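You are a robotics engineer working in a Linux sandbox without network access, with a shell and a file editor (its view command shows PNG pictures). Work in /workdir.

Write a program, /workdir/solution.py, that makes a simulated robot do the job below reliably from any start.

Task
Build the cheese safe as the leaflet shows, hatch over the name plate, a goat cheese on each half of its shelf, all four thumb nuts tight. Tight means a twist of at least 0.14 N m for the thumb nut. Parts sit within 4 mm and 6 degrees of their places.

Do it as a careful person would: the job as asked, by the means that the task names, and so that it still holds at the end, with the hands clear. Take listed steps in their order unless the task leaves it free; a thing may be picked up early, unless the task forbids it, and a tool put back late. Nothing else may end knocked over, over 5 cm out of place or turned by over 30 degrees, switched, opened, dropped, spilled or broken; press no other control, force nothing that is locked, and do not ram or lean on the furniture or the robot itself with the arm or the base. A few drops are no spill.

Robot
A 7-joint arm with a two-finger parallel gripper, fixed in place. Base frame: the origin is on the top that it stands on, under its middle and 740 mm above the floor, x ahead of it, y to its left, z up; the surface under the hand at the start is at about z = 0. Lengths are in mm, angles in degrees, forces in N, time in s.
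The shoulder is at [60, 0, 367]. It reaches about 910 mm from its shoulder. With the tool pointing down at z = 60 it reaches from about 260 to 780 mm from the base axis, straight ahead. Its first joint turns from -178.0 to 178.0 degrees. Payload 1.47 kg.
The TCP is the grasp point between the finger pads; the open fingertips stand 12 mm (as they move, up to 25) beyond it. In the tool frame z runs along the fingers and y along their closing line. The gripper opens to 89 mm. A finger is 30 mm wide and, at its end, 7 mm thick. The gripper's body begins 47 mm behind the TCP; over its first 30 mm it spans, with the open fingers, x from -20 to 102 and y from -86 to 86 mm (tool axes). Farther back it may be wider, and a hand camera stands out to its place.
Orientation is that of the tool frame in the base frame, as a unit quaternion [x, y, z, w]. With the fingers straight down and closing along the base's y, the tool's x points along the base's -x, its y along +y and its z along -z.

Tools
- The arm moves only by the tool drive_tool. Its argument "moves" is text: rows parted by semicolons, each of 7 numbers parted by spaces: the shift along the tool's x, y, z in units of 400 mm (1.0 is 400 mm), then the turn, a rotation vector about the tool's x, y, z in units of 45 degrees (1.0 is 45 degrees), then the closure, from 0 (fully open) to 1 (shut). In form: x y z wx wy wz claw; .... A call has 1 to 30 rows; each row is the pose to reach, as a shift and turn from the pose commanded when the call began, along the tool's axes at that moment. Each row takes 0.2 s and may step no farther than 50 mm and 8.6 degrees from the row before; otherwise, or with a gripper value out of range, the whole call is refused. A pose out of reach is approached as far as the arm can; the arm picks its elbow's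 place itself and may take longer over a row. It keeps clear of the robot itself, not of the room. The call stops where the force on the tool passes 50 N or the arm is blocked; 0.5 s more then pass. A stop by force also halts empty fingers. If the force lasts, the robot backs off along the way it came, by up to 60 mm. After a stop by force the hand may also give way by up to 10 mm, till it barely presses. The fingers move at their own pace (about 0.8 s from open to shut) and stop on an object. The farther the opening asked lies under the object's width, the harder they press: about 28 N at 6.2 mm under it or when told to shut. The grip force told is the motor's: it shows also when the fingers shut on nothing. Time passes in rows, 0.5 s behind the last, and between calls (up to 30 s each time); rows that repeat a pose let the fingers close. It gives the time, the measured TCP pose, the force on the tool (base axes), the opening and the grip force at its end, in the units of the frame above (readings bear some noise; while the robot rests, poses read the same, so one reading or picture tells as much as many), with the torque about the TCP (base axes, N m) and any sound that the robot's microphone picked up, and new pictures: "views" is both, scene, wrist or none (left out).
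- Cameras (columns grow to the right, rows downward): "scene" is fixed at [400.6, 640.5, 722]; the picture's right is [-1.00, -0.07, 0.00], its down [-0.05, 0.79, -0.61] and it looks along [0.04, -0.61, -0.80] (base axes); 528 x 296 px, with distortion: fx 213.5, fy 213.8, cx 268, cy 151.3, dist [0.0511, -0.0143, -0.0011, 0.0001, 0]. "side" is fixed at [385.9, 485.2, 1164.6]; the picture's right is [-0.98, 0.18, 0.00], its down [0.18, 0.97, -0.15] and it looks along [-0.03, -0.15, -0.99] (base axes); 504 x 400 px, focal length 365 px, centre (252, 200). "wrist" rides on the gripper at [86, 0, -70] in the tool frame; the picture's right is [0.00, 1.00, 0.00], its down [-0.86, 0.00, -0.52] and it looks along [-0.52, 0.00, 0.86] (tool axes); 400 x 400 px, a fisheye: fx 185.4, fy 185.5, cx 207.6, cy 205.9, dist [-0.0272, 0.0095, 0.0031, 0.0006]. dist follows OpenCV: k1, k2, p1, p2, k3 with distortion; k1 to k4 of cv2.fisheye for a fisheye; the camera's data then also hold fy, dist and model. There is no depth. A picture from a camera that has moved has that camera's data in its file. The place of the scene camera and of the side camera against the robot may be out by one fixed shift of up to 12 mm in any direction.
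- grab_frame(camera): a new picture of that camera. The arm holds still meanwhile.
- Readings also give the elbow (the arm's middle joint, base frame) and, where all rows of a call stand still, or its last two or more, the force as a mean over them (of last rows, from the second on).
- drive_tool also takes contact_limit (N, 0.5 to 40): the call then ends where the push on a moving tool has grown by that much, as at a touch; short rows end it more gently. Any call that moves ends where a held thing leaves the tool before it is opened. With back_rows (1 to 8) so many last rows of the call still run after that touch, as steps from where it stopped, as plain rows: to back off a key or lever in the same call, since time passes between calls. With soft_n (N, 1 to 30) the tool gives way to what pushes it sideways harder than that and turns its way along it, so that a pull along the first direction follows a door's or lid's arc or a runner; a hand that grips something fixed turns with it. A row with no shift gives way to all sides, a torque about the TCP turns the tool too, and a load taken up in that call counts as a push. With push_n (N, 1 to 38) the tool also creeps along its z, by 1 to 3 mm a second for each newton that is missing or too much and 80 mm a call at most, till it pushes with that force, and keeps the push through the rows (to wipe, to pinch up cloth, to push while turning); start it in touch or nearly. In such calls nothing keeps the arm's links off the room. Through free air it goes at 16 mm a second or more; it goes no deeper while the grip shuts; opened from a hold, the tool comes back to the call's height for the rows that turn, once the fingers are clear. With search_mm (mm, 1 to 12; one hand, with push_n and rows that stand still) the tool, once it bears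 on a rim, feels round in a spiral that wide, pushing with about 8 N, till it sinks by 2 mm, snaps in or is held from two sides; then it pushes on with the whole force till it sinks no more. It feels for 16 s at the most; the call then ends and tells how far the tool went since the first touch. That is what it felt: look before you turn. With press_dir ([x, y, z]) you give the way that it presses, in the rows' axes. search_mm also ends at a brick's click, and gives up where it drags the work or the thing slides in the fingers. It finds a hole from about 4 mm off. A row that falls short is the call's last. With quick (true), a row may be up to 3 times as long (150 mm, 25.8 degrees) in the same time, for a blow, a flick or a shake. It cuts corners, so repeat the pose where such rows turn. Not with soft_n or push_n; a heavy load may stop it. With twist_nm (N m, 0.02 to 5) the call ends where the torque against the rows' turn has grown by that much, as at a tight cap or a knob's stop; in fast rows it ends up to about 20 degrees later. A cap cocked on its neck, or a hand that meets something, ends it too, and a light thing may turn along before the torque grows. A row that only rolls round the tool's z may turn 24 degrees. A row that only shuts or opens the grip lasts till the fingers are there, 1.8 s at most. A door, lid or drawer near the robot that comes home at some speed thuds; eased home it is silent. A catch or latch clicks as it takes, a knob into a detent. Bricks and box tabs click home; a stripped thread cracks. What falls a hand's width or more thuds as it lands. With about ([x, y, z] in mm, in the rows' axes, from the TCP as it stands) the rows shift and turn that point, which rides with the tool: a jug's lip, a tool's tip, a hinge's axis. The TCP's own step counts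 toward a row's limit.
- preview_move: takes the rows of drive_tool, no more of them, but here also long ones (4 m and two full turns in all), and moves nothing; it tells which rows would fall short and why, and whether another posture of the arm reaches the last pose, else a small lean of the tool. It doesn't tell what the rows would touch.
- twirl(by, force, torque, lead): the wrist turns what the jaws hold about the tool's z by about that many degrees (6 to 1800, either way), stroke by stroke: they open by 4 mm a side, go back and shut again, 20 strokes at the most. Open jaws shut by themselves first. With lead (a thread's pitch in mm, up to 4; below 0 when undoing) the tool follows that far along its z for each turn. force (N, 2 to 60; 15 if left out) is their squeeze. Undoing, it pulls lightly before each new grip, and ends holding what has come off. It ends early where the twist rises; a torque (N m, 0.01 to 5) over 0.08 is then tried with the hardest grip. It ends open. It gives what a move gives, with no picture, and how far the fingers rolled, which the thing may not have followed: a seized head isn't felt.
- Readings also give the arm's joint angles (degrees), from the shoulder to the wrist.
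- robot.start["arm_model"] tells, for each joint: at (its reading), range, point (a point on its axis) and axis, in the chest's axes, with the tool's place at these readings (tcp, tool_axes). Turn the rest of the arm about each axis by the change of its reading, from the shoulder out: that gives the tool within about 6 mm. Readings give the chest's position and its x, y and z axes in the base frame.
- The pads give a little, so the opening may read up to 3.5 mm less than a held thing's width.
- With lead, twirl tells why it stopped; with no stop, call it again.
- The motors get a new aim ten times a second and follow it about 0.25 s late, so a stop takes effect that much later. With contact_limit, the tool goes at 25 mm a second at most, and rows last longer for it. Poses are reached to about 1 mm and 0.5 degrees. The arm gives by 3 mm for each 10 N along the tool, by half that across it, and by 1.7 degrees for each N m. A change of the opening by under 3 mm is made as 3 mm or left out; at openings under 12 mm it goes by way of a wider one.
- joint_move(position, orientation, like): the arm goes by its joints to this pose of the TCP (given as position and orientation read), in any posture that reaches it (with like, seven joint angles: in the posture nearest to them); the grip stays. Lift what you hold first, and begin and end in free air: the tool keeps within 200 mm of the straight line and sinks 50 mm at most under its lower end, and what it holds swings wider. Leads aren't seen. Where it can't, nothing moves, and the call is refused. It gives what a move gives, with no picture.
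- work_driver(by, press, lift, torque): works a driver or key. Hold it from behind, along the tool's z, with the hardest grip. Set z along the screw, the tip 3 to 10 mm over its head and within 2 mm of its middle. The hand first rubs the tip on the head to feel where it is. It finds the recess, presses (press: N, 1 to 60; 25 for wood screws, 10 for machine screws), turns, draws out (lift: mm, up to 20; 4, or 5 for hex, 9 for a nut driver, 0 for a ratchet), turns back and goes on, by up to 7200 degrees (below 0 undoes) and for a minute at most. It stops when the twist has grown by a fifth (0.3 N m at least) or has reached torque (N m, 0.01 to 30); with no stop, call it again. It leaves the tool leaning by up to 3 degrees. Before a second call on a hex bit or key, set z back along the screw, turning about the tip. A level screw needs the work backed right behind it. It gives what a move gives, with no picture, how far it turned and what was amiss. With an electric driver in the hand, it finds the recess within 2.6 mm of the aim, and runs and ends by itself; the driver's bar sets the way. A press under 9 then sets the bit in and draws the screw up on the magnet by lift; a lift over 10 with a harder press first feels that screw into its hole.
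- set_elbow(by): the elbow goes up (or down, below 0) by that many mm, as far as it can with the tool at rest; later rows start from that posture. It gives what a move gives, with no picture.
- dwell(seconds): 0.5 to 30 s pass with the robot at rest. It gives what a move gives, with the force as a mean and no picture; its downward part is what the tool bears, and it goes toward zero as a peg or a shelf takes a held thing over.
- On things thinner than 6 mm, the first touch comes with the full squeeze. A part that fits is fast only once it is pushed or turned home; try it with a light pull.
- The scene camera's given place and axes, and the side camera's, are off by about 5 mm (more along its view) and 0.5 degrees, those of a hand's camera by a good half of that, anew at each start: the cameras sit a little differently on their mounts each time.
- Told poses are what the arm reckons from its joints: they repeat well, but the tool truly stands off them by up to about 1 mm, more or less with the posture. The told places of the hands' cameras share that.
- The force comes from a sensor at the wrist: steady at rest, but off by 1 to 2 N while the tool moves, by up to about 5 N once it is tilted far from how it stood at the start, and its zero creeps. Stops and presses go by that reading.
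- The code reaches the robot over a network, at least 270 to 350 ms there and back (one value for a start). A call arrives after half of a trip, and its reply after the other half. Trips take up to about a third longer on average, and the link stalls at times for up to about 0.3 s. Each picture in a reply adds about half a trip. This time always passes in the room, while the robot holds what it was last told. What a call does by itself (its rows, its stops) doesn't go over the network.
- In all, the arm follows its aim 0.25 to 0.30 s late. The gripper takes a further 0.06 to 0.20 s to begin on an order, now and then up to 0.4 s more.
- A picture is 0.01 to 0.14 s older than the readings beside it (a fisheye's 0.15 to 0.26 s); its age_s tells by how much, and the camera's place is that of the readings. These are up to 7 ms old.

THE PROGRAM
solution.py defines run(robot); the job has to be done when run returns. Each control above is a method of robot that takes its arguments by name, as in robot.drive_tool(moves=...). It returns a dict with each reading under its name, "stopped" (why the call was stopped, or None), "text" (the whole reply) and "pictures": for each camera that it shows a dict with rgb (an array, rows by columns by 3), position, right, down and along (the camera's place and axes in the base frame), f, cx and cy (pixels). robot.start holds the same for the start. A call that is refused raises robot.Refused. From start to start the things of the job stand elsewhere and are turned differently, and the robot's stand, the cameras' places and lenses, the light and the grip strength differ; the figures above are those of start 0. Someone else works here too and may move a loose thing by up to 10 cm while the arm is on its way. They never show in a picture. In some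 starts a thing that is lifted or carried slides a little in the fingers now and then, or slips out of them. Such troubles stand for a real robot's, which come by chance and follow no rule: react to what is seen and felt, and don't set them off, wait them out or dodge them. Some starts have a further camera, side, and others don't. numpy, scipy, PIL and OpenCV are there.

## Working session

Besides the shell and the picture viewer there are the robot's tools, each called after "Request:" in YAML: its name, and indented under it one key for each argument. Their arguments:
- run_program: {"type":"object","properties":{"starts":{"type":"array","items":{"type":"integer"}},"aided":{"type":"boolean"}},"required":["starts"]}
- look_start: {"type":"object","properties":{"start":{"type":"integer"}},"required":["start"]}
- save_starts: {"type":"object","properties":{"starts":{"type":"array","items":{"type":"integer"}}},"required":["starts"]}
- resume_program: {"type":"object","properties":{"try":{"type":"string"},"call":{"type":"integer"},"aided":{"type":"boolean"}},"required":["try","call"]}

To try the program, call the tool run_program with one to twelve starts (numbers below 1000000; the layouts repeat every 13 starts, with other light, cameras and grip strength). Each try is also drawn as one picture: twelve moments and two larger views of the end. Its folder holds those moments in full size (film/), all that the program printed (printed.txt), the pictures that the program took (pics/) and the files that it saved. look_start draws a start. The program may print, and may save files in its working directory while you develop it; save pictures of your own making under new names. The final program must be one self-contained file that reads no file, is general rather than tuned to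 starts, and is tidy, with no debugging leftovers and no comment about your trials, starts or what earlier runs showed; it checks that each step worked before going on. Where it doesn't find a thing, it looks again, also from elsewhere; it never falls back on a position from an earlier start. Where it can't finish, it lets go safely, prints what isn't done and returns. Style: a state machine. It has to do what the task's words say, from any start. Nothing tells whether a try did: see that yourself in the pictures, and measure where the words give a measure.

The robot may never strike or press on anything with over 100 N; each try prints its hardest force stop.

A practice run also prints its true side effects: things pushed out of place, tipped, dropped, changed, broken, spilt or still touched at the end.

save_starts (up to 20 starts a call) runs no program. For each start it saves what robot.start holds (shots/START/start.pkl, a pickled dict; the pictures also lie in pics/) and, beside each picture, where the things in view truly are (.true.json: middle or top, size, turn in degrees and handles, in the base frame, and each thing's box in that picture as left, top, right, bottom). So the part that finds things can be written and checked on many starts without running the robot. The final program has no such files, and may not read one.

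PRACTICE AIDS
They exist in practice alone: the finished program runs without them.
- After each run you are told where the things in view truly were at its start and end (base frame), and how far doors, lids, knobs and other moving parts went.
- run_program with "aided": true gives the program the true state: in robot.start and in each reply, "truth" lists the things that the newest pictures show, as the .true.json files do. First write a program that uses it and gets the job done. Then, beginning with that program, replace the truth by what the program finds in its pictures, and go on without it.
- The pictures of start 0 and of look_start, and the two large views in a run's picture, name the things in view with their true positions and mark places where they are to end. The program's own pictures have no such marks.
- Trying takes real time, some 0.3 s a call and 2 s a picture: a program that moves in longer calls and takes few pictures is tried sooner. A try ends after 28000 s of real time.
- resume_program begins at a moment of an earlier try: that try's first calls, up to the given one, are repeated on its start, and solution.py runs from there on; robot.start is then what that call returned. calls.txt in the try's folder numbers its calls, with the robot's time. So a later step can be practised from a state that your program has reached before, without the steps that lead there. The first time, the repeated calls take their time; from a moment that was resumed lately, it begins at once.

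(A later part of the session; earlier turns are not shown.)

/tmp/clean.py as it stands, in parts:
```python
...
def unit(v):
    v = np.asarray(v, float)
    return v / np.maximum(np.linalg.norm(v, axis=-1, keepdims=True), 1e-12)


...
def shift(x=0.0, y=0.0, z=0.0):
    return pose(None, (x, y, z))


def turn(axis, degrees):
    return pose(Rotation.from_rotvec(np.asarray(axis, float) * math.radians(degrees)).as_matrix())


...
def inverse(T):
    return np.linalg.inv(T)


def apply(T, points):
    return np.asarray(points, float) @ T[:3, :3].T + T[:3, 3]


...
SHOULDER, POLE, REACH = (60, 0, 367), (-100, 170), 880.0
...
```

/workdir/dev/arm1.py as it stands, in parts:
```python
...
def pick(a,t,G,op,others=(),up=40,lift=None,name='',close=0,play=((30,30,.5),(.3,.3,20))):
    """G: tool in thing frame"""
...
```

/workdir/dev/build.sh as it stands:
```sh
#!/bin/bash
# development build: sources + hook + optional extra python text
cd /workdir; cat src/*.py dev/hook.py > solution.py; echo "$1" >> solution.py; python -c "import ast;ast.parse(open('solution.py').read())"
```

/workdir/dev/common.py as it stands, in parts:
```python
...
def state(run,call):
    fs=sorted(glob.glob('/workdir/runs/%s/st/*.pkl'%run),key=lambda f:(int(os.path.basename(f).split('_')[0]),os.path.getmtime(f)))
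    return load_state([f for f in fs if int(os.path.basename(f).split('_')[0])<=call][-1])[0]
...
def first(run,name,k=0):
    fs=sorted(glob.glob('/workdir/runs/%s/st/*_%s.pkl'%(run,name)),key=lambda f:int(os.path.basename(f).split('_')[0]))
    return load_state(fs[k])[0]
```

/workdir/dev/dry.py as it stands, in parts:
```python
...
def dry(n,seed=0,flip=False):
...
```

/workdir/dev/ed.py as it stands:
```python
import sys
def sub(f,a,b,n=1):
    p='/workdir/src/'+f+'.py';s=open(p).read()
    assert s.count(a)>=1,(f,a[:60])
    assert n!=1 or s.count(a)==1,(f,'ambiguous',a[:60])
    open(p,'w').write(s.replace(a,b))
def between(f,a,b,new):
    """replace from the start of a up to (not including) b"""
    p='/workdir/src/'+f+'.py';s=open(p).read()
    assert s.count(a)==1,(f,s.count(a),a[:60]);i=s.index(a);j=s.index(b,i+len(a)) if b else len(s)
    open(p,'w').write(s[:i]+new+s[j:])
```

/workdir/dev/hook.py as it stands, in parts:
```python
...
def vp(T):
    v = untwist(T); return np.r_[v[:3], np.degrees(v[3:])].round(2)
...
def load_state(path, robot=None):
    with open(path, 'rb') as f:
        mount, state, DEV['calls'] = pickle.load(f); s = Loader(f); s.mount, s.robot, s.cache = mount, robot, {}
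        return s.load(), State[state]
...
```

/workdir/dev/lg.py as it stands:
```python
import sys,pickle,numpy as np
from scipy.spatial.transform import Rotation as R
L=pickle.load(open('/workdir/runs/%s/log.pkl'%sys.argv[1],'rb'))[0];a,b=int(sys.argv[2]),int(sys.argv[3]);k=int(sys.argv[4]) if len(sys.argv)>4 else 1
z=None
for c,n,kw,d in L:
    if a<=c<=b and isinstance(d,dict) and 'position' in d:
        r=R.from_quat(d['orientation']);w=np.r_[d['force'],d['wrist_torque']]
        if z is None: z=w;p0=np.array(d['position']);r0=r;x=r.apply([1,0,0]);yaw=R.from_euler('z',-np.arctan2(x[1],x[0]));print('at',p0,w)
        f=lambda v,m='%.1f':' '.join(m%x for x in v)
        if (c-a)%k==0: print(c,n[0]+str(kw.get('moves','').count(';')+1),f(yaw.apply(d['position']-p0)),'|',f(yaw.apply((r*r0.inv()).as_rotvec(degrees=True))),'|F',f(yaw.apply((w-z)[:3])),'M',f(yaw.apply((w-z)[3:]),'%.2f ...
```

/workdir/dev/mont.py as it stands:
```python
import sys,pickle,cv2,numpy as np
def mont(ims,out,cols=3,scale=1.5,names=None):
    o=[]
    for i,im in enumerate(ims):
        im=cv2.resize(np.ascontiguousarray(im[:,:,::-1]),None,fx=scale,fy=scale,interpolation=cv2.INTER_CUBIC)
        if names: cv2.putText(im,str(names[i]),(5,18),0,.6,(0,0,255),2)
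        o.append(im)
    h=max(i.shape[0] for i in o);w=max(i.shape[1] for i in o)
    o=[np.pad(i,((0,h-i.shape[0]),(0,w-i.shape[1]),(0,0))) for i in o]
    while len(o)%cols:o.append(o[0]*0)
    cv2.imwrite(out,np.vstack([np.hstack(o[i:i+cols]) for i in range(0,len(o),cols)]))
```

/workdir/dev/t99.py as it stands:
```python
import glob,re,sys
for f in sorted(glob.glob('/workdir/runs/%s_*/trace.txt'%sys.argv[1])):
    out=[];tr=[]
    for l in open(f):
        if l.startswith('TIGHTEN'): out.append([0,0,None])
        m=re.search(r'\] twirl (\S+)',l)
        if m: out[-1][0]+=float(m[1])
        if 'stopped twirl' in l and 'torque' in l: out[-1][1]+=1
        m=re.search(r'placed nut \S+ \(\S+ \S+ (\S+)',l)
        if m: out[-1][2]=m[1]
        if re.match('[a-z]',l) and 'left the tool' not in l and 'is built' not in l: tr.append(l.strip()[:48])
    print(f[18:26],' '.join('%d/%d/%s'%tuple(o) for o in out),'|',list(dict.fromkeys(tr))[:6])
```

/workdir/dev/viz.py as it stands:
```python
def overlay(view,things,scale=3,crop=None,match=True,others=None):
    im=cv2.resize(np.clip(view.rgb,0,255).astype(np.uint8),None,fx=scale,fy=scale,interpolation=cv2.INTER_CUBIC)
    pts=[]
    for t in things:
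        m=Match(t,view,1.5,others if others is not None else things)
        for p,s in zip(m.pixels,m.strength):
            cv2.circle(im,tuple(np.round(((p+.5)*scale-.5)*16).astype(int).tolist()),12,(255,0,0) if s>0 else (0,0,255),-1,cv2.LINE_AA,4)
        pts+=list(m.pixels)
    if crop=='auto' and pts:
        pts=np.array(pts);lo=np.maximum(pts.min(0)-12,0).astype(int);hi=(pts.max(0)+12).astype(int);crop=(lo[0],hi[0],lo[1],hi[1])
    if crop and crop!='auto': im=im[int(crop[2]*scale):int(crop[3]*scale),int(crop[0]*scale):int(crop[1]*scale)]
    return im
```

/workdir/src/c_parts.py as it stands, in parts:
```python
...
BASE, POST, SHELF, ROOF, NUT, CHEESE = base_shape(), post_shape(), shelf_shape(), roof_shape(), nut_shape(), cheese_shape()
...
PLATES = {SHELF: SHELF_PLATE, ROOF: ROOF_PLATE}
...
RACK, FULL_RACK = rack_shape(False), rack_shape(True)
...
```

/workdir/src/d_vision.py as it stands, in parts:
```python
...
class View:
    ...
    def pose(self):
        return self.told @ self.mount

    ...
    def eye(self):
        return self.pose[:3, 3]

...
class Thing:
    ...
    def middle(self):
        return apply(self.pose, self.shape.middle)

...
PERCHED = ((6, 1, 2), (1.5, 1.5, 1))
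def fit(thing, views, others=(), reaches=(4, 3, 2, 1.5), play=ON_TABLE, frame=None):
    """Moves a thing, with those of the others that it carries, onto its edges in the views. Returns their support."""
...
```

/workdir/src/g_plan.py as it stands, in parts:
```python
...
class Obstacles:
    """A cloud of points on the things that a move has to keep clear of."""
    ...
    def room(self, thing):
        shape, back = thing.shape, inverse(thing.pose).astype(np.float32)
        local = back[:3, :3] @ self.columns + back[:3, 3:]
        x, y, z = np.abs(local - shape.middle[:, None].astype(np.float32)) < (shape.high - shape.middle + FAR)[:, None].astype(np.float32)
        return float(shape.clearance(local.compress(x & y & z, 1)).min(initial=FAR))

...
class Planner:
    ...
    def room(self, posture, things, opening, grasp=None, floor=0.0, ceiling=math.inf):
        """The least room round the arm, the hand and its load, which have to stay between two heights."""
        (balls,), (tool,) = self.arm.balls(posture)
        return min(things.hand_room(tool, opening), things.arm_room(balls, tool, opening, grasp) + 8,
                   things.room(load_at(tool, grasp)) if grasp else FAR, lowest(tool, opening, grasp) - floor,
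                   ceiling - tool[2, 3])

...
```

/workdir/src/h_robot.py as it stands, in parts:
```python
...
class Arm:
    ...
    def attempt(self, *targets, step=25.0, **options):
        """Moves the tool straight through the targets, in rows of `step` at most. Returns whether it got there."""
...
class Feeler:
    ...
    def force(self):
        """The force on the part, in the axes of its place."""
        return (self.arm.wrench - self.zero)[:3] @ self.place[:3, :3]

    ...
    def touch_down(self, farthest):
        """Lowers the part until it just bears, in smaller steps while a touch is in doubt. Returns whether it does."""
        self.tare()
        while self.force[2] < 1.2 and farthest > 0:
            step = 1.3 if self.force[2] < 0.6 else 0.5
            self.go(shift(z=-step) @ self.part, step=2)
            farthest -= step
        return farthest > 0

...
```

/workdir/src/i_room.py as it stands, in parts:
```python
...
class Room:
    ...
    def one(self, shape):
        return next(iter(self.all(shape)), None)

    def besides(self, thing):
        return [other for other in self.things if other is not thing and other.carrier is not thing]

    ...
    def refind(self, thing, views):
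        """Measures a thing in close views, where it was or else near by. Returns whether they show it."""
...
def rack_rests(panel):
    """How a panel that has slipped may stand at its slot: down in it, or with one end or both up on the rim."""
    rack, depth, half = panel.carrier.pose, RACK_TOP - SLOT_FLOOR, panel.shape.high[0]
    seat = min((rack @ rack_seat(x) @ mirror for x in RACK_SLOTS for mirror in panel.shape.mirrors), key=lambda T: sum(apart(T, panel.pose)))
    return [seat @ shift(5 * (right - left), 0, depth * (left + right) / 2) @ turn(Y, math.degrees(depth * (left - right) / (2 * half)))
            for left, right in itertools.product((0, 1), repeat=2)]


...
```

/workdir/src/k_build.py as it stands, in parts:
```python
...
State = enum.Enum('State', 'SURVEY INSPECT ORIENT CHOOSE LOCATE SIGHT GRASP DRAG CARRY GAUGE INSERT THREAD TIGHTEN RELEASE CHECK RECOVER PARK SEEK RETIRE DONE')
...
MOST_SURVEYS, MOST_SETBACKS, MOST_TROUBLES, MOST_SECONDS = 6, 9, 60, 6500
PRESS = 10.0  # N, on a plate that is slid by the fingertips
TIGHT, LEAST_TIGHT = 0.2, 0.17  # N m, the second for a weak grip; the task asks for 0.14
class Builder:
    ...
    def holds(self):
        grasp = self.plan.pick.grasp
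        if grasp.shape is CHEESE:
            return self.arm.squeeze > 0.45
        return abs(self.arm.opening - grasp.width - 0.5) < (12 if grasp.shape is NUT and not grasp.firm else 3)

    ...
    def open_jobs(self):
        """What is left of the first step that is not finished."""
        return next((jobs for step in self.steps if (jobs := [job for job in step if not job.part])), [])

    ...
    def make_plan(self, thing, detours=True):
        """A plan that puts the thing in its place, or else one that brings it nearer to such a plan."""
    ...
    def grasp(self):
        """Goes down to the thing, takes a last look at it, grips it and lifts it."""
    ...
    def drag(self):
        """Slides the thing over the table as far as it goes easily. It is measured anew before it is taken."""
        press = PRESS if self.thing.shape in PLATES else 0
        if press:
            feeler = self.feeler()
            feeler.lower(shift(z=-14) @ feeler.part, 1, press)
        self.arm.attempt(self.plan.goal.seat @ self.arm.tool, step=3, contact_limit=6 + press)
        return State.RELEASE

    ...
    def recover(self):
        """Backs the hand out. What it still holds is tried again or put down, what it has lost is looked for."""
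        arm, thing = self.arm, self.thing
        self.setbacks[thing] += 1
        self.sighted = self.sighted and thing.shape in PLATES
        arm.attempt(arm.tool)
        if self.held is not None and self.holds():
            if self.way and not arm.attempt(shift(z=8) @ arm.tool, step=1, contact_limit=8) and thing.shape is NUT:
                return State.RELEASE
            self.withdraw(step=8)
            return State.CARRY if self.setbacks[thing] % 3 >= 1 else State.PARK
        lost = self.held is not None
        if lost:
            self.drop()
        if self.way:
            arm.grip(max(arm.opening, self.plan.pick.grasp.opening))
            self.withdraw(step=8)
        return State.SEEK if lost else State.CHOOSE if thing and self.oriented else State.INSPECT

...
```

```bash
cd /workdir; python dev/lg.py 033_start120 136 148 | cut -c1-120;python dev/lg.py 033_start100 141 153 | cut -c1-120; python dev/lg.py 033_start113 142 152 | cut -c1-120;python dev/lg.py 033_start113 172 182 | cut -c1-120
```

```text
at [ 787.5 -109.5   37.8] [-0.1   0.3   0.4  -0.05  0.01  0.  ]
136 d1 0.0 0.0 0.0 | 0.0 0.0 0.0 |F 0.0 0.0 0.0 M 0.00 0.00 0.00 0.0 
137 d1 0.0 -0.1 0.0 | 0.0 0.0 0.0 |F 0.1 -0.2 -0.3 M 0.03 -0.00 0.00 0.0 
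138 d1 0.3 0.8 -1.2 | 0.0 0.0 0.0 |F -0.1 -0.3 -0.1 M 0.04 -0.02 0.00 0.0 
139 d1 0.5 0.5 -2.2 | 0.0 0.0 0.0 |F 0.6 0.1 -0.3 M -0.02 0.07 -0.01 0.0 
140 d1 0.5 0.6 -2.9 | 0.0 0.0 0.0 |F -0.2 0.3 -0.1 M -0.03 -0.04 -0.01 0.0 
141 d1 0.7 0.7 -3.0 | 0.0 0.0 0.0 |F -1.6 -0.1 3.7 M 0.00 0.07 0.01 0.0 
142 d1 0.7 0.7 -3.1 | -0.0 0.1 -0.0 |F -1.5 0.2 3.7 M -0.06 0.06 -0.01 0.0 
143 d1 0.6 0.7 -3.0 | 0.0 -0.2 0.1 |F 0.3 0.1 3.8 M 0.00 0.02 -0.01 0.0 
144 d1 0.7 0.7 -3.1 | -0.1 -0.0 0.1 |F -1.9 -0.7 5.7 M -0.04 0.08 0.01 0.0 
145 d1 0.6 0.7 -3.0 | 0.0 -0.1 0.1 |F -1.9 -0.1 6.8 M -0.01 0.09 0.00 0.0 
146 d1 0.6 0.7 -3.1 | 0.0 -0.1 0.1 |F -2.8 -0.1 7.9 M -0.03 0.13 -0.01 0.0 
147 d1 1.0 0.7 -3.2 | -0.0 0.6 -0.3 |F -3.4 -0.2 9.3 M -0.03 0.13 0.04 0.0 
148 d1 0.8 0.6 -3.1 | 0.0 0.2 -0.4 |F -0.1 0.4 7.7 M -0.05 0.05 -0.03 0.0 
at [ 479.6 -630.4   40.1] [ 1.2   0.4   1.    0.01  0.15 -0.08]
141 d1 0.0 0.0 0.0 | 0.0 0.0 0.0 |F 0.0 0.0 0.0 M 0.00 0.00 0.00 0.0 
142 d1 -0.3 0.0 -1.5 | 0.0 0.0 0.0 |F 0.2 0.1 -0.3 M -0.01 -0.00 0.00 0.0 
143 d1 -0.1 -0.1 -2.1 | 0.0 0.0 0.0 |F 0.2 0.0 -0.1 M -0.00 0.02 0.00 0.0 
144 d1 -0.1 -0.0 -3.1 | 0.0 0.0 0.0 |F 0.2 -0.1 -0.2 M 0.01 0.02 0.01 0.0 
145 d1 -0.2 -0.0 -4.0 | 0.0 0.0 0.0 |F 0.3 0.1 -0.1 M -0.01 0.04 0.00 0.0 
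146 d1 -0.1 0.2 -4.1 | 0.0 0.0 0.0 |F -0.0 -0.3 1.5 M -0.01 0.06 0.01 0.0 
147 d1 -0.1 0.2 -4.1 | 0.0 -0.2 -0.1 |F 1.4 0.2 2.8 M -0.00 0.02 0.01 0.0 
148 d1 0.0 0.3 -4.1 | -0.2 -0.0 -0.0 |F -1.5 -2.1 4.8 M -0.04 0.07 0.02 0.0 
149 d1 -0.1 0.3 -4.1 | 0.0 -0.2 0.0 |F -0.5 -1.9 5.6 M -0.02 0.06 0.02 0.0 
150 d1 -0.1 0.3 -4.1 | 0.0 -0.2 0.0 |F -1.4 -2.8 7.1 M -0.05 0.07 0.02 0.0 
151 d1 -0.1 0.3 -4.1 | 0.0 -0.2 -0.1 |F -1.8 -2.3 8.2 M -0.04 0.11 0.02 0.0 
152 d1 -0.1 0.2 -4.1 | 0.2 -0.1 0.0 |F -0.8 -1.7 8.8 M -0.05 0.07 0.00 0.0 
153 d1 -0.1 0.2 -4.1 | 0.2 -0.1 0.0 |F -1.5 -2.6 10.1 M -0.07 0.11 0.01 0.0 
at [ 479.2 -630.5   40.9] [ 0.    0.2   0.2  -0.02  0.02  0.  ]
142 d1 0.0 0.0 0.0 | 0.0 0.0 0.0 |F 0.0 0.0 0.0 M 0.00 0.00 0.00 0.0 
143 d1 0.2 -0.3 -1.5 | 0.0 0.0 0.0 |F 0.0 -0.1 0.2 M 0.03 0.03 0.01 0.0 
144 d1 0.0 -0.2 -2.3 | 0.0 0.0 0.0 |F 0.2 -0.3 0.0 M 0.06 0.02 0.03 0.0 
145 d1 0.3 -0.3 -3.3 | 0.0 0.0 0.0 |F 0.2 -0.4 0.2 M 0.05 0.04 0.02 0.0 
146 d1 0.3 -0.1 -3.8 | 0.0 0.0 0.0 |F 0.1 -0.3 0.5 M 0.06 0.02 0.03 0.0 
147 d1 0.4 -0.0 -3.8 | 0.0 0.0 0.0 |F -0.2 -0.9 2.4 M 0.04 0.05 0.03 0.0 
148 d1 0.4 -0.0 -3.8 | 0.0 0.0 0.0 |F -0.9 -2.0 4.3 M 0.03 0.08 0.06 0.0 
149 d1 0.6 0.1 -3.8 | 0.0 0.0 0.0 |F -1.3 -2.4 5.3 M 0.01 0.08 0.04 0.0 
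150 d1 0.6 0.1 -3.8 | 0.0 0.0 0.0 |F -1.4 -2.4 5.2 M -0.01 0.07 0.04 0.0 
151 d17 -40.9 -25.1 -3.9 | 0.2 -0.1 0.0 |F 1.6 1.1 3.6 M 0.11 0.01 0.03 0.0 
152 d1 -40.9 -25.1 -3.9 | 0.2 -0.1 0.0 |F 1.6 1.0 3.5 M 0.09 0.02 0.02 0.0 
at [ 342.1 -674.6   41.6] [-0.2   0.2   0.3  -0.02 -0.01  0.  ]
172 d1 0.0 0.0 0.0 | 0.0 0.0 0.0 |F 0.0 0.0 0.0 M 0.00 0.00 0.00 0.0 
173 d1 -0.0 -0.2 -1.2 | 0.0 0.0 0.0 |F 0.0 0.0 -0.1 M 0.00 0.00 0.00 0.0 
174 d1 -0.0 -0.2 -2.2 | 0.0 0.0 0.0 |F -0.1 0.1 0.0 M -0.00 -0.02 0.00 0.0 
175 d1 0.1 -0.1 -3.6 | 0.0 0.0 0.0 |F -0.1 -0.1 -0.1 M 0.01 -0.01 0.00 0.0 
176 d1 0.2 -0.0 -4.2 | 0.0 0.0 0.0 |F -0.1 0.1 0.3 M -0.01 0.02 0.00 0.0 
177 d1 0.3 -0.1 -4.2 | 0.0 0.0 0.0 |F -0.5 0.1 1.9 M -0.00 0.04 -0.01 0.0 
178 d1 0.2 -0.0 -4.2 | -0.0 -0.2 -0.0 |F 0.4 0.5 3.1 M -0.00 0.01 0.00 0.0 
179 d1 0.2 -0.0 -4.2 | -0.0 -0.2 -0.0 |F -0.4 0.5 4.5 M 0.00 0.07 -0.01 0.0 
180 d1 0.3 -0.1 -4.2 | -0.0 -0.2 -0.0 |F -1.4 0.6 6.0 M 0.02 0.11 -0.01 0.0 
181 d7 -16.4 4.6 -4.1 | -0.1 -0.3 -0.0 |F 1.1 -1.2 5.8 M 0.03 0.05 0.04 0.0 
182 d1 -16.3 4.5 -4.1 | -0.0 -0.2 -0.0 |F 1.1 -1.1 5.7 M 0.01 0.02 0.04 0.0 
```

```bash
cd /workdir; python - <<'E'
exec(open('/workdir/dev/ed.py').read())
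between('k_build','''        press = PRESS if self.thing.shape in PLATES else 0''','''        return State.RELEASE''','''        arm, zero, press = self.arm, self.arm.wrench, PRESS * (self.thing.shape in PLATES)
        for _ in range(12 if press else 0):
            if (arm.wrench - zero)[2] < press:
                arm.attempt(shift(z=-1) @ arm.tool)
        arm.attempt(self.plan.goal.seat @ arm.tool, step=3, contact_limit=6 + press)
''')
sub('k_build','PRESS = 10.0','PRESS = 4.8')
sub('k_build','''        if self.held is not None and self.holds():
            if self.way and''','''        if self.held is not None and not self.plan.pick.grasp.firm:
            return State.RELEASE
        if self.held is not None and self.holds():
            if self.way and''')
E
cat dev/smoke.py | head -40; cat dev/dry.py | head -80; ls runs/032_start120/st | grep "^6[01]"; sed -n 608,616p runs/032_start120/calls.txt | cut -c1-100
```

```text
# offline smoke test of the seat routines with a fake arm
exec(open('/workdir/dev/common.py').read())
class FA:
    wrench=np.zeros(6);tool=downward((400,0,200),0);n=0;floor=0;fast=False;rolled=0
    def move(s,*T,**o):
        for t in T:
            d=untwist(inverse(s.tool)@t)[5]; s.tool=t; z=(s.tool@held)[2,3]-s.floor
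            if z<0: s.rolled+=math.degrees(d); s.fast|=s.rolled>400
        s.n+=1;s.wrench=np.r_[0,0,(-z if s.fast else max(0,-z))/0.3,0,0,0]
    deflection=Arm.deflection
    opening=19
    def feel(s): pass
    def grip(s,o): pass
for st in leaflet_steps():
    j=st[0];g=fitting_grasps(j.shape)[0];held=inverse(g.tool);a=FA();a.tool=shift(400,0,j.entry+HOVER+UNSEEN_SLIDE.get(j.shape,0))@g.tool
    f=Feeler(a,held,shift(400))
    if j.shape is NUT: a.floor=6.3; print(start_nut(f,20,40),a.n,a.rolled)
    else: print(j.name,seat(f,j.shape,Goal(j,1,j.seat,LEVEL,j.entry)),a.n)

class GA(FA):
    measured=property(lambda s:s.tool)
    def move(s,*T,**o):
        s.tool=T[-1];s.n+=1;z=apply(s.tool@true,[[-half,0,0],[half,0,0]])[:,2].min()-100
        s.wrench=np.r_[0,0,max(0,-z)/0.5,0,0,0]
for sh in (SHORT_SCREEN,HATCH):
  for k,sl,sw in ((0,0,0),(50,5,4),(121,9,-8)):
    g=fitting_grasps(sh)[k];held=inverse(g.tool);half=sh.high[0];true=shift(z=14+sl)@turn(Y,sw)@shift(z=-14)@held
    a=GA();a.tool=shift(400,0,133)@g.tool;h=gauge_panel(Feeler(a,held,shift(400)),sh,held,10,10.5,100);print(vp(inverse(true)@h),a.n)
# dry run of the planning: perfect vision, perfect joints
exec(open('/workdir/dev/common.py').read())
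class FakeView:
    def __init__(s,T): s.tool=T; s.eye=apply(T,CAMERA[:3,3])
LOG=[]
def note(*a):
    if a[0]=='plan': LOG.append(a); os.environ.get('V') and print(*map(fmt,a),round(B.obstacles(B.thing).hand_room(B.plan.put.loaded.tools[0],B.plan.put.grasp.opening),1))
    if a[0]=='shun': print(*map(fmt,a))
    if a[0]=='centre': LOG.append((0,'cent',1,'cost %d'%a[1]))
def _attempt(s,*targets,step=25,**o):
    for T in targets:
        n=int(apart(s.tool,T)[0]/20+apart(s.tool,T)[1]/5)+1;A=s.tool
        for i in range(n):
            q,ok=s.kinematics.solve(blend(A,T,(i+1)/n),s.posture,15,False)
            if apart(s.kinematics.chain(q)[0][0],blend(A,T,(i+1)/n))[0]>2: s.stopped=None;return False
            s.posture=q[0];s.tool=blend(A,T,(i+1)/n)
    return True
def _swing(s,P): s.posture=np.array(P[-1]);s.tool=s.kinematics.chain(s.posture)[0][0];s.stopped=None;return True
def _grip(s,o): s.asked=o;s.opening=max(o,B.plan.pick.grasp.width if B.plan and o<B.plan.pick.grasp.width else 0);s.squeeze=3 if s.opening>o else 0
Arm.attempt,Arm.swing,Arm.grip,Arm.look=_attempt,_swing,_grip,lambda s:FakeView(s.tool)
fit=settle=support=lambda *a,**k:0.8
Room.refind=Room.in_place=lambda *a:True
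Builder.measure_load=lambda s,v:Thing(s.thing.shape,v.tool@s.held)
Builder.tighten=lambda s:State.RELEASE
gauge_panel=lambda f,*a:f.held
Arm.feel=lambda s:None
turned_to_grooves=lambda p,*a:p.pose
Builder.sighted=False
Builder.grip_gently=lambda s:s.arm.grip(0)
def start_nut(f,a,b): LOG.append((0,'roll',1,'cost %d'%(a+b)));f.go(LEVEL);return True
def seat(f,shape,goal): f.go(LEVEL);return True
class Wood:
    def __init__(s,o,st,m): s.origin,s.step,s.m=o,st,m.astype(np.float32)
    def colours(s,*a): return s.m
    colour_at=Maps.colour_at
def world(n):
    global B
    B=load_state('/workdir/dev/w/%d_s.pkl'%n)[0];B.room.maps=Wood(*pickle.load(open('/workdir/dev/w/%d.pkl'%n,'rb')));B.steps=leaflet_steps();B.arm.kinematics.shunned=[];B.planner=Planner(B.planner.arm);B.room.covers=[Thing(t.shape,t.pose) for t in B.room.things if t.shape in (ROOF,SHELF)];return B
def dry(n,seed=0,flip=False):
    b=world(n);rng=np.random.default_rng(seed);LOG.clear();t0=time.process_time()
    if flip: b.room.one(BASE).pose=b.room.one(BASE).pose@turn(Z,180)
    for t in b.room.all(NUT) if seed else (): t.pose=about(t.middle,turn(Z,rng.uniform(0,360)))@t.pose
    def checkpoint(b,st):
        if st in (State.RETIRE,State.SURVEY): raise SystemExit
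    globals()['checkpoint']=checkpoint
    try: b.run(State.CHOOSE)
    except SystemExit: pass
    print(n,'cpu %.0f'%(time.process_time()-t0),' '.join(('%s'%a[1].split()[0][:4] if a[2] else '>'+a[1][:4])+a[3][5:] for a in LOG),'LEFT',[j.name for j in b.open_jobs],flush=True)
    if b.open_jobs:
        m,b.room.maps,b.views=b.room.maps,None,[];save_state(b,State.CHOOSE,'/workdir/dev/w/%d_f.pkl'%n);b.room.maps=m
def failed(n):
    global B
    B=load_state('/workdir/dev/w/%d_f.pkl'%n)[0];B.room.maps=Wood(*pickle.load(open('/workdir/dev/w/%d.pkl'%n,'rb')));return B
if __name__=='__main__' and sys.argv[0].endswith('dry.py'):
    for a in sys.argv[1:]: dry(*map(int,a.split(',')))
600_GRASP.pkl
609_RECOVER.pkl
60_INSPECT.pkl
612_SEEK.pkl
619_CHOOSE.pkl
619_LOCATE.pkl
608 977.8 s drive_tool
609 979.7 s drive_tool
610 980.8 s drive_tool
611 982.5 s drive_tool
612 987.6 s drive_tool
613 989.1 s joint_move
614 989.5 s grab_frame
615 992.6 s joint_move
616 993.0 s grab_frame
```

```bash
cd /workdir; export OMP_NUM_THREADS=1; python dev/smoke.py | cut -c1-100 | grep -v "^  \["; cat > dev/t104.py <<'E'
# how often a displaced shelf / roof has a plan
exec(open('/workdir/dev/common.py').read())
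def note(*a): pass
rng=np.random.default_rng(1)
for run in sorted(glob.glob('/workdir/runs/03[12]_*'))[:13]:
    run=os.path.basename(run)
    for shape in (SHELF,ROOF):
        fs=sorted(glob.glob('/workdir/runs/%s/st/*_SIGHT.pkl'%run),key=lambda f:int(os.path.basename(f).split('_')[0]))
        b=next((b for f in fs if (b:=load_state(f)[0]).thing.shape is shape),None)
        if not b: continue
        b0=first(run,'CHOOSE'); th=b.thing; T=th.pose=b0.room.one(shape).pose; out=[]
        r0=math.dist(T[:2,3],SHOULDER[:2])
        if r0<640: print(run,shape.name,round(r0)); continue
        o=unit(T[:2,3]-SHOULDER[:2])
        for d,a in ((60,0),(95,0),(80,50),(80,-50)):
            th.pose=shift(*d*apply(turn(Z,a),np.r_[o,0]))@T
            if Obstacles(b.room.besides(th)).room(th)<1: out.append('-');continue
            t=time.time();p=b.make_plan(th)
            out.append('%d:%s(%.0fs)'%(math.dist(th.pose[:2,3],SHOULDER[:2]),'NONE' if not p else 'drag' if not p.pick.grasp.firm else 'ok' if p.goal.job else 'move',time.time()-t))
        print(run,shape.name,round(r0),*out,flush=True)
E
nohup nice python dev/t104.py > /tmp/t104.txt 2>&1 &
dev/build.sh "RESUME={'path':'/workdir/runs/032_start120/st/612_SEEK.pkl'}
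def STOP(b,state): return DEV['clock']>1500 or (state is State.CHOOSE and b.open_jobs[0].shape is SHELF)"
```

```text
front left post True 26
lower back screen True 48
shelf True 25
left cheese True 15
upper back screen True 43
roof True 21
True 224 420.0000000000001
hatch True 81
[ 0. -0.  0. -0. -0.  0.] 44
[-0.39  0.    0.98 -0.    0.01 -0.  ] 39
[-3.88  0.    1.76  0.    0.64  0.  ] 32
[-0. -0.  0. -0. -0.  0.] 44
[ 0.35  0.    1.1  -0.   -0.24 -0.  ] 39
[-12.64   0.    -0.11   0.     3.13   0.  ] 30
```

Request:
resume_program:
  try: "032_start120"
  call: 612

```text
start 120: the program ran to its end; ended at 1166 s after 129 calls; force stops 0; side effects: none; picture: runs/034_start120/film.png
truly, at the start (base frame, mm): slate base middle [317.0, -39.0, 92.0], turned -136.0 degrees; grooved post middle [424.0, -125.0, 73.0], turned 42.0 degrees; grooved post middle [24.0, 322.0, 15.0], turned 67.0 degrees; grooved post middle [179.0, 239.0, 79.0], turned -48.0 degrees; grooved post middle [162.0, 527.0, 73.0], turned 112.0 degrees; short screen middle [369.0, 276.0, 39.0], turned -139.0 degrees; short screen middle [343.0, 307.0, 39.0], turned -139.0 degrees; short screen middle [317.0, 337.0, 39.0], turned -139.0 degrees; short screen middle [291.0, 367.0, 39.0], turned -139.0 degrees; long screen middle [265.0, 398.0, 39.0], turned -139.0 degrees; long screen middle [239.0, 428.0, 39.0], turned -139.0 degrees; sliding hatch middle [213.0, 459.0, 93.0], turned -139.0 degrees; divided shelf middle [777.0, -57.0, 17.0], turned 136.0 degrees; goat cheese middle [672.0, 91.0, 23.0], turned 22.0 degrees; goat cheese middle [552.0, 151.0, 19.0], turned -115.0 degrees; notched roof middle [580.0, -210.0, 22.0], turned 135.0 degrees
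truly, at the end (base frame, mm): slate base middle [317.0, -39.0, 92.0], turned -136.0 degrees; grooved post middle [425.0, -21.0, 93.0], turned 134.0 degrees; grooved post middle [209.0, -57.0, 93.0], turned -46.0 degrees; grooved post middle [339.0, 68.0, 93.0], turned -135.0 degrees; grooved post middle [295.0, -146.0, 93.0], turned 45.0 degrees; short screen middle [382.0, 23.0, 58.0], turned 134.0 degrees; short screen middle [251.0, -101.0, 58.0], turned 134.0 degrees; short screen middle [317.0, 337.0, 39.0], turned -139.0 degrees; short screen middle [291.0, 367.0, 39.0], turned -139.0 degrees; long screen middle [360.0, -83.0, 58.0], turned -136.0 degrees; long screen middle [239.0, 428.0, 39.0], turned -139.0 degrees; sliding hatch middle [213.0, 459.0, 93.0], turned -139.0 degrees; divided shelf middle [777.0, -57.0, 17.0], turned 136.0 degrees; goat cheese middle [672.0, 91.0, 23.0], turned 22.0 degrees; goat cheese middle [552.0, 151.0, 19.0], turned -115.0 degrees; notched roof middle [580.0, -210.0, 22.0], turned 135.0 degrees
  [741] placed long screen 0.87 (-0.23 0.04 -0.14 0.51 0.04 -0.03)
CHOOSE call 741 t 1165 cpu 9
 172 MB
```

```bash
cd /workdir; cut -c1-130 runs/034_start120/trace.txt; cat /tmp/t104.txt; python dev/lg.py 034_start120 640 700 | awk '{print $1,$5,$13,$16}' | tr '\n' '|' | cut -c1-1500
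```

```text
SEEK call 612 t 0 cpu 1
  [619] refind rack 0.81 (290.6 367.5 14.1) (0.6 0.2)
  [619] rests (0.62 0.56 0.41 0.87 0.62)
CHOOSE call 619 t 999 cpu 2
LOCATE call 619 t 999 cpu 5
  [625] refind rack 0.91 (290.6 367.2 13.7) (0.5 0.2)
  [625] rests (1.03 0.42 0.29 0.91 0.42)
  [625] plan long screen lower back screen cost 3.6 (-42 0 76 0 180 0) (361 -84 25)
GRASP call 625 t 1011 cpu 8
  [629] last look 0.92 (0.1 0.1)
  [632] grip 7.9 28.3 (-0.1 0 0.2 -0.02 0.01 0)
CARRY call 634 t 1034 cpu 8
  [637] carrier 0.8 (-0.46 -0.16 -0.29 0.11 0.08 -0.07)
  [639] carrier 0.82 (0.36 0.23 -0.02 0.09 -0.04 -0.01)
GAUGE call 640 t 1044 cpu 8
  [690] gauge (0.14 0 0.61 0 -0.13 0)
INSERT call 690 t 1104 cpu 8
  [737] rest True -1 (3.4 0.3 8.1)
  [737] seat True height -1.0 (-0.4 -1.38 -0.29 -0.46 0.35 0) (3.4 0.3 8.1)
RELEASE call 738 t 1161 cpu 8
CHECK call 740 t 1165 cpu 8
  [741] placed long screen 0.87 (-0.23 0.04 -0.14 0.51 0.04 -0.03)
CHOOSE call 741 t 1165 cpu 9
031_start100 shelf 831 890:drag(7s) 925:NONE(4s) 884:drag(6s) -
031_start100 roof 677 736:ok(0s) 771:ok(0s) 730:ok(0s) -
031_start101 shelf 841 900:drag(6s) 935:NONE(4s) 894:drag(6s) 894:drag(6s)
031_start101 roof 709 768:ok(0s) 803:ok(0s) 762:ok(0s) 762:ok(0s)
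031_start102 shelf 798 857:drag(7s) 892:drag(6s) 851:drag(7s) 851:drag(7s)
031_start102 roof 664 724:ok(0s) 759:ok(0s) 718:ok(0s) 718:ok(0s)
031_start103 shelf 741 801:move(2s) 836:drag(7s) 795:ok(1s) 795:move(2s)
031_start103 roof 622
031_start104 shelf 836 895:drag(6s) 930:NONE(4s) 889:drag(6s) 889:drag(7s)
031_start104 roof 583
031_start105 shelf 701 760:move(3s) 795:move(2s) 754:ok(2s) 754:move(3s)
031_start105 roof 542
031_start106 shelf 749 808:move(2s) 843:drag(9s) 802:ok(1s) 802:move(2s)
031_start106 roof 604
031_start107 shelf 722 782:ok(1s) 817:move(2s) 775:ok(1s) 775:ok(1s)
031_start107 roof 560
031_start108 shelf 831 890:drag(8s) 925:NONE(5s) 884:drag(8s) -
031_start108 roof 679 739:ok(0s) 774:ok(0s) - 733:ok(0s)
031_start109 shelf 741 801:ok(1s) 836:drag(9s) 794:ok(1s) 794:move(2s)
031_start109 roof 638
031_start110 shelf 753 812:move(2s) 847:drag(9s) 806:ok(1s) 806:move(2s)
031_start110 roof 605
032_start112 shelf 810 870:drag(8s) 905:drag(8s) 863:drag(8s) 863:drag(7s)
032_start112 roof 602
at [-0.4  |640 0.0 0.0 0.00|641 0.0 0.1 0.02|642 0.6 0.2 0.03|643 3.1 0.4 -0.00|644 3.0 0.6 0.04|645 1.9 0.7 0.04|646 0.6 0.1 0.01|647 -0.1 0.2 0.01|648 -1.8 0.1 0.01|649 -3.4 0.3 0.04|650 -4.5 0.4 -0.03|651 -5.7 0.1 -0.03|652 -7.7 0.1 0.04|653 -8.8 0.4 -0.02|654 -9.8 0.4 0.04|655 -11.0 0.4 0.04|656 -12.1 0.0 0.06|657 -13.3 0.2 0.05|658 -15.4 0.4 0.02|659 -16.5 0.1 0.03|660 -17.7 0.5 0.01|661 -18.9 0.2 -0.04|662 -19.9 0.1 0.04|663 -21.0 0.3 0.05|664 -21.9 0.9 0.11|665 -22.9 3.5 0.38|666 7.0 0.0 0.05|667 -5.8 0.0 0.02|668 -5.9 0.2 0.01|669 -7.0 0.0 0.03|670 -8.1 -0.1 0.06|671 -9.0 0.1 0.05|672 -10.7 0.3 0.04|673 -11.8 0.2 -0.03|674 -13.2 0.3 0.04|675 -14.5 0.2 -0.00|676 -15.8 -0.1 0.03|677 -16.8 0.3 -0.01|678 -19.1 0.4 0.03|679 -20.4 0.3 0.04|680 -21.4 0.2 0.04|681 -22.2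 0.1 0.01|682 -23.5 0.2 -0.02|683 -24.6 0.1 0.01|684 -26.7 0.1 -0.01|685 -27.9 0.4 0.05|686 -29.3 0.5 0.06|687 -30.3 0.3 0.04|688 -30.4 2.5 0.00|689 -1.7 0.2 0.01|690 0.1 0.0 0.02|691 0.1 0.3 0.06|692 -26.0 0.3 0.01|693 -26.1 0.5 0.06|694 -27.3 0.3 0.06|695 -28.5 0.5 0.02|696 -29.6 0.3 0.02|697 -30.8 0.3 0.05|698 -31.8 0.2 0.07|699 -32.9 0.2 -0.01|700 -33.7 -0.1 0.00|
```

```bash
cd /workdir; python dev/t99.py 032 | cut -c1-260
```

```text
start112 1875/2/-2.33 2193/2/-1.25 1834/2/-2.06 1864/2/-1.84 | ['insert: stopped in row 5: the force on the tool ']
start113  | ['grasp: the shelf is not where it was', 'locate: the shelf cannot be taken as it lies', 'no part of this step can be taken', 'not done: shelf, left cheese, right cheese, uppe']
start114 1831/2/-0.82 1842/2/-2.21 2028/2/1.08 2021/2/-2.11 | ['gauge: the panel does not touch where it should', 'grasp: the roof is not where it was']
start115 2142/2/0.22 1816/2/-1.21 1898/2/-0.98 1848/2/-0.4 | ['grasp: the roof is not where it was']
start116 2346/2/-1.07 1853/2/-1.77 2562/2/-1.97 2425/2/0.45 | ['grasp: the arm cannot swing to where it is wante']
start117 1842/2/-1.01 2345/2/-1.84 2382/2/-1.79 2017/2/-1.11 | ['grasp: the nut is not where it was']
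start118 1887/2/-1.26 1972/2/-1.07 1800/2/-1.05 1829/2/-1.41 | ['insert: stopped in row 5: the force on the tool ']
start119 1893/2/-1 2131/2/-0.23 1896/2/-1.52 1833/2/-0.17 | ['the front of the base cannot be told', 'grasp: the shelf is not where it was']
start120  | ['gauge: the panel does not touch where it should', 'insert: the long screen does not go in', 'not done: lower back screen, shelf, left cheese,']
start121 1824/2/-0.92 1889/2/-0.57 1964/2/-0.83 2554/2/-1.41 | ['grasp: the nut is not where it was']
start122 1893/2/-2.15 1851/2/-1.07 1842/2/-1.5 1824/2/-1.29 | []
start124 2200/2/-0.71 1842/2/-1.97 2143/2/-1.27 1851/2/-0.84 | []
```

```bash
cd /workdir; export OMP_NUM_THREADS=1; pkill -f t104.py; python - <<'E'
exec(open('/workdir/dev/ed.py').read())
sub('h_robot','self.force[2] < 0.6 else 0.5','self.force[2] < 0.45 else 0.5')
E
cat > dev/t105.py <<'E'
exec(open('/workdir/dev/dry.py').read().split("if __name__")[0])
os.environ['V']='1'
b=B=state('032_start113',760); b.planner=Planner(b.planner.arm); b.arm.kinematics=b.planner.arm
def checkpoint(b,st):
    print(st.name,end=' ')
    if st in (State.RETIRE,State.SURVEY) or b.open_jobs[0].shape is CHEESE: raise SystemExit
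b.run(State.CHOOSE)
E
(timeout 500 python dev/dry.py 3 > /tmp/dry3.txt 2>&1 &) ; timeout 500 python dev/t105.py | cut -c1-400; cat dev/final.py; python dev/final.py /tmp/final.py; sed -n 1,125p /tmp/final.py
```

```text
CHOOSE LOCATE plan shelf None cost 3.4 (81.47 -6.62 40.41 -38.49 -143.64 -11.04) (479 -660 1) 11.7
GRASP DRAG RELEASE CHOOSE LOCATE plan shelf None cost 3.3 (6.63 0 29.44 177.27 -0 -31.26) (20 -380 0) 12.9
GRASP CARRY INSERT RELEASE CHOOSE LOCATE plan shelf shelf cost 0.6 (0 0 38 127.28 -127.28 -0) (287 -360 91) 32.4
SIGHT GRASP CARRY INSERT RELEASE CHECK CHOOSE 
# clean build: the sources without the development calls
import glob,re,ast,sys
text=''.join(open(f).read() for f in sorted(glob.glob('/workdir/src/*.py')))
lines=[l for l in text.split('\n') if not re.match(r'\s*(note\(|checkpoint\(|before = goal\.carrier\.pose$)',l)]
text='\n'.join(lines)
text=text.replace("        score = fit(goal.carrier, [arm.look()]","        fit(goal.carrier, [arm.look()]")
text=text.replace("    def run(self, state=State.SURVEY):\n","    def run(self):\n        state = State.SURVEY\n")
text=text.rstrip('\n')+'\n'
tree=ast.parse(text)
assert not re.search(r'\b(note|checkpoint|vp|DEV|pickle|open)\(',text)
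# names that are never defined or never used
import builtins
stored={n.id for n in ast.walk(tree) if isinstance(n,ast.Name) and not isinstance(n.ctx,ast.Load)}
defs={n.name for n in ast.walk(tree) if isinstance(n,(ast.FunctionDef,ast.ClassDef))}
args={n.arg for n in ast.walk(tree) if isinstance(n,ast.arg)}|{n.name for n in ast.walk(tree) if isinstance(n,ast.ExceptHandler)}
imps={(a.asname or a.name) for n in ast.walk(tree) if isinstance(n,(ast.Import,ast.ImportFrom)) for a in n.names}
loads={n.id for n in ast.walk(tree) if isinstance(n,ast.Name) and isinstance(n.ctx,ast.Load)}
attrs={n.attr for n in ast.walk(tree) if isinstance(n,ast.Attribute) and isinstance(n.ctx,ast.Load)}
print('undefined',loads-stored-defs-args-imps-set(dir(builtins)))
states=set(re.search(r"'State', '([^']*)'",text)[1].lower().split())
print('unused',(stored|defs|imps)-loads-attrs-states-{'_','__init__'})
print('unused attributes',{n.attr for n in ast.walk(tree) if isinstance(n,ast.Attribute) and isinstance(n.ctx,ast.Store)}-attrs)
for f in ast.walk(tree):
    if isinstance(f,ast.FunctionDef):
        s={n.id for n in ast.walk(f) if isinstance(n,ast.Name) and isinstance(n.ctx,ast.Store)}|{a.arg for a in f.args.args};l={n.id for n in ast.walk(f) if isinstance(n,ast.Name) and isinstance(n.ctx,ast.Load)}
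        if s-l-{'_','self'}: print(f.name,s-l-{'_','self'})
open(sys.argv[1] if len(sys.argv)>1 else '/workdir/solution.py','w').write(text)
print(len(text.split('\n')),'lines, longest',max(map(len,text.split('\n'))))
undefined set()
unused {'brassy', 'pale'}
unused attributes set()
2601 lines, longest 160
"""Builds the cheese safe of the leaflet.

A state machine (class Builder) works through the leaflet's steps. Parts are found and measured by fitting edge
models to pictures of the wrist camera, moves are planned against those models, and joints are made by touch.
Lengths are in mm, angles in degrees, forces in N; a pose is a 4 x 4 matrix.
"""
import copy
import enum
import functools
import itertools
import math
from collections import Counter, namedtuple

import cv2
import numpy as np
from scipy import ndimage
from scipy.spatial import cKDTree
from scipy.spatial.transform import Rotation

X, Y, Z = np.eye(3)
LEVEL = np.eye(4)


class Trouble(Exception):
    """A step did not work as planned."""


class OutOfReach(Trouble):
    """The arm could not take the tool where it was wanted."""


# ---------------------------------------------------------------- poses

def unit(v):
    v = np.asarray(v, float)
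    return v / np.maximum(np.linalg.norm(v, axis=-1, keepdims=True), 1e-12)


def pose(rot=None, at=(0, 0, 0)):
    T = LEVEL.copy()
    if rot is not None:
        T[:3, :3] = rot
    T[:3, 3] = at
    return T


def shift(x=0.0, y=0.0, z=0.0):
    return pose(None, (x, y, z))


def turn(axis, degrees):
    return pose(Rotation.from_rotvec(np.asarray(axis, float) * math.radians(degrees)).as_matrix())


def flat(x, y, yaw, z=0.0):
    return shift(x, y, z) @ turn(Z, yaw)


def inverse(T):
    return np.linalg.inv(T)


def apply(T, points):
    return np.asarray(points, float) @ T[:3, :3].T + T[:3, 3]


def twist(v):
    """The pose for a shift v[:3] and a rotation vector v[3:] in radians."""
    return pose(Rotation.from_rotvec(v[3:]).as_matrix(), v[:3])


def untwist(T):
    return np.r_[T[:3, 3], Rotation.from_matrix(T[:3, :3]).as_rotvec()]


def apart(A, B):
    """Distance and angle between two poses."""
    v = untwist(inverse(A) @ B)
    return np.linalg.norm(v[:3]), math.degrees(np.linalg.norm(v[3:]))


def blend(A, B, share):
    return A @ twist(untwist(inverse(A) @ B) * share)


def bearing(v):
    return math.degrees(math.atan2(v[1], v[0]))


def angle(a, b):
    return math.degrees(math.acos(np.clip(unit(a) @ unit(b), -1, 1)))


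def levelled(T):
    """The pose turned about its origin, the short way, until its z axis points straight up."""
    axis = np.cross(T[:3, 2], Z)
    return pose(turn(unit(axis), angle(T[:3, 2], Z))[:3, :3] @ T[:3, :3], T[:3, 3])


def about(pivot, T):
    """The motion T, carried out about a pivot instead of the origin."""
    return shift(*pivot) @ T @ shift(*-np.asarray(pivot, float))


def downward(at, yaw, lean=0.0):
    """A tool pose with the fingers down, the camera on the side `yaw`, the fingertips swung to that side by `lean`."""
    return flat(at[0], at[1], yaw, at[2]) @ turn(X, 180) @ turn(Y, lean)


# ---------------------------------------------------------------- models of the things

class Shape:
    """Solids (boxes and cylinders along z) with points on the edges that a picture shows of them.

    A shape with a tint is found by its outline alone, as a patch that stands out in that image of a view."""

    def __init__(self, name, step, tint=None):
        self.name, self.step, self.tint = name, step, tint
        self.boxes = np.zeros((0, 2, 3))
        self.cylinders = np.zeros((0, 5))
        self.points, self.tangents = np.zeros((0, 3)), np.zeros((0, 3))
        self.limbs, self.spans, self.ids = np.zeros(0), np.zeros(0), np.zeros(0, int)
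        self.telling = np.zeros(0, bool)  # the edge points that other things are least likely to mimic
        self.mirrors = [LEVEL]  # the motions that leave the thing looking the same
        self.colour, self.painted, self.unpainted = None, np.zeros((0, 3)), np.zeros((0, 3))
```

```bash
cd /workdir; export OMP_NUM_THREADS=1; cat > dev/t106.py <<'E'
exec(open('/workdir/dev/common.py').read())
R=[]
def note(*a):
    if a[0]=='rests': R.append(a[1])
for run in sorted(glob.glob('/workdir/runs/03[12]_*'))[int(sys.argv[1])::2]:
    out=[]
    tr=open(run+'/trace.txt').read()
    import re
    for c in re.findall(r'\[(\d+)\] plan (?:short screen|long screen|hatch)',tr):
        f=run+'/st/%s_GRASP.pkl'%c
        if not os.path.exists(f): continue
        b=load_state(f)[0]; th=b.thing
        if not th.carrier or th.carrier.shape is not RACK: continue
        b.room.refind(th,b.views); r=R[-1]; out.append('%s%.2f'%(th.shape.name[0],max(r[:2])-max(r[2:])))
    print(os.path.basename(run),*out,flush=True)
E
(timeout 550 python dev/t106.py 0 > /tmp/a0.txt 2>&1 &); timeout 550 python dev/t106.py 1; sleep 5; cat /tmp/a0.txt; cat /tmp/dry3.txt | cut -c1-600
```

```text
031_start101 s0.52 s0.47 l0.60 s0.50 s0.49 l0.41 h0.37
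031_start103 s0.51 s0.24 l0.64 s0.60 s0.24 l0.38 h0.42
031_start105 s0.69 s0.49 l0.69 s0.46 s0.34 l0.37 h0.36
031_start107 s0.38 s0.49 l0.64 s0.59 s0.49 l0.35 h0.52
031_start109 s0.53 s0.38 l0.55 l0.59 s0.48 s0.33 l0.40
031_start111
032_start113 s0.41 s0.44 l0.49
032_start115 s0.51 s0.47 l0.52 s0.55 s0.47 l0.42 h0.23
032_start117 s0.55 s0.51 l0.49 s0.54 s0.51 l0.34 h0.44
032_start119 s0.49 s0.42 l0.58 s0.49 s0.47 l0.31 h0.48
032_start121 s0.47 s0.37 l0.54 s0.51 s0.42 l0.31 h0.37
032_start124 s0.64 s0.39 l0.63 s0.51 s0.47 l0.37 h0.05
031_start100 s0.47 s0.66 l0.53 s0.53 s0.36 l0.36 h0.45
031_start102 s0.39 s0.47 l0.61 s0.43 s0.39 l0.29 h0.42
031_start104 s0.36 s0.43 l0.40 s0.60 s0.39 l0.30 h0.45
031_start106 s0.49 s0.36 l0.61 s0.49 s0.44 l0.37 h0.45
031_start108 s0.42 s0.53 l0.59 s0.61 s0.47 l0.33 h0.32
031_start110 s0.65 s0.54 l0.64 s0.45 s0.52 l0.33 h0.58
032_start112 s0.48 s0.48 l0.63 s0.54 s0.38 l0.38 h0.22
032_start114 s0.61 s0.45 l0.61 s0.52 s0.48 l0.37 h0.56
032_start116 s0.70 s0.33 l0.50 s0.51 s0.29 l0.29 h0.46
032_start118 s0.59 s0.41 l0.60 s0.48 s0.37 l0.35 h0.44
032_start120 s0.41 s0.48 l0.66 l-0.36
```

```bash
cd /workdir; export OMP_NUM_THREADS=1; cat /tmp/dry3.txt | cut -c1-500; cat > dev/t107.py <<'E'
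exec(open('/workdir/dev/common.py').read())
import re
for run in ('032_start124','032_start112','032_start115'):
    c=re.findall(r'\[(\d+)\] plan hatch',open('/workdir/runs/%s/trace.txt'%run).read())[0]
    b=load_state('/workdir/runs/%s/st/%s_GRASP.pkl'%(run,c))[0]; th=b.thing; T=th.pose
    print(run,[v.eye.round() for v in b.views], th.middle.round())
    for R in rack_rests(th):
        th.pose=R; s=fit(th,b.views,b.room.things,(4,3,2,1.5),PERCHED,R); print('  %.2f'%s,vp(inverse(T)@th.pose))
E
python dev/t107.py; grep -n "class Thing" -A16 src/d_vision.py
```

```text
3 cpu 164 post1.1 post1.5 post3.2 >post3.0 post4.6 shor2.5 shor6.6 long3.1 shel1.2 chee3.4 chee3.0 shor0.3 shor1.5 >long1.9 long1.4 roof0.5 >nut4.9 nut0.7 cent275 roll335 >nut4.4 nut1.0 cent275 roll330 >nut4.6 nut2.1 cent275 roll335 >nut4.9 nut4.9 cent170 roll115 hatc1.9 LEFT []
032_start124 [array([320., 436., 327.]), array([192., 360., 327.])] [277. 362.  94.]
  0.58 [ 0.92 -0.13 -0.34 -0.06 -0.32  0.02]
  0.48 [ 3.42  0.52 13.39  0.14 -7.11 -1.13]
  0.45 [-1.26 -0.2  10.09 -0.07  6.98  0.52]
  0.64 [ 2.52  0.06 21.56  0.51 -1.18 -0.2 ]
032_start112 [array([318., 434., 324.]), array([189., 362., 323.])] [276. 361.  94.]
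  0.64 [ 0.48  0.08  0.3   0.07 -0.2   0.01]
  0.45 [ 3.03  0.67 13.82  0.39 -7.36 -1.05]
  0.47 [-5.25 -0.36  9.46  0.11  7.81  0.4 ]
  0.54 [ 0.38 -0.53 23.13 -0.4  -0.32 -0.2 ]
032_start115 [array([318., 433., 326.]), array([191., 359., 326.])] [275. 361.  93.]
  0.70 [ 1.21  0.18 -0.29  0.04 -0.41 -0.09]
  0.40 [ 8.1   0.13  8.5   0.28 -9.04 -0.35]
  0.41 [-1.01 -0.42  9.49 -0.26  6.92  0.48]
  0.62 [ 0.76  0.21 21.62  0.38 -0.36 -0.24]
136:class Thing:
137-    """A shape at a pose. `carrier` is the thing that it sits in, if any."""
138-
139-    def __init__(self, shape, T, carrier=None):
140-        self.shape, self.pose, self.carrier = shape, T, carrier
141-
142-    @property
143-    def middle(self):
144-        return apply(self.pose, self.shape.middle)
145-
146-    @property
147-    def skin(self):
148-        return apply(self.pose, self.shape.skin)
149-
150-    def distance(self, points):
151-        return self.shape.distance(apply(inverse(self.pose), points))
152-
```

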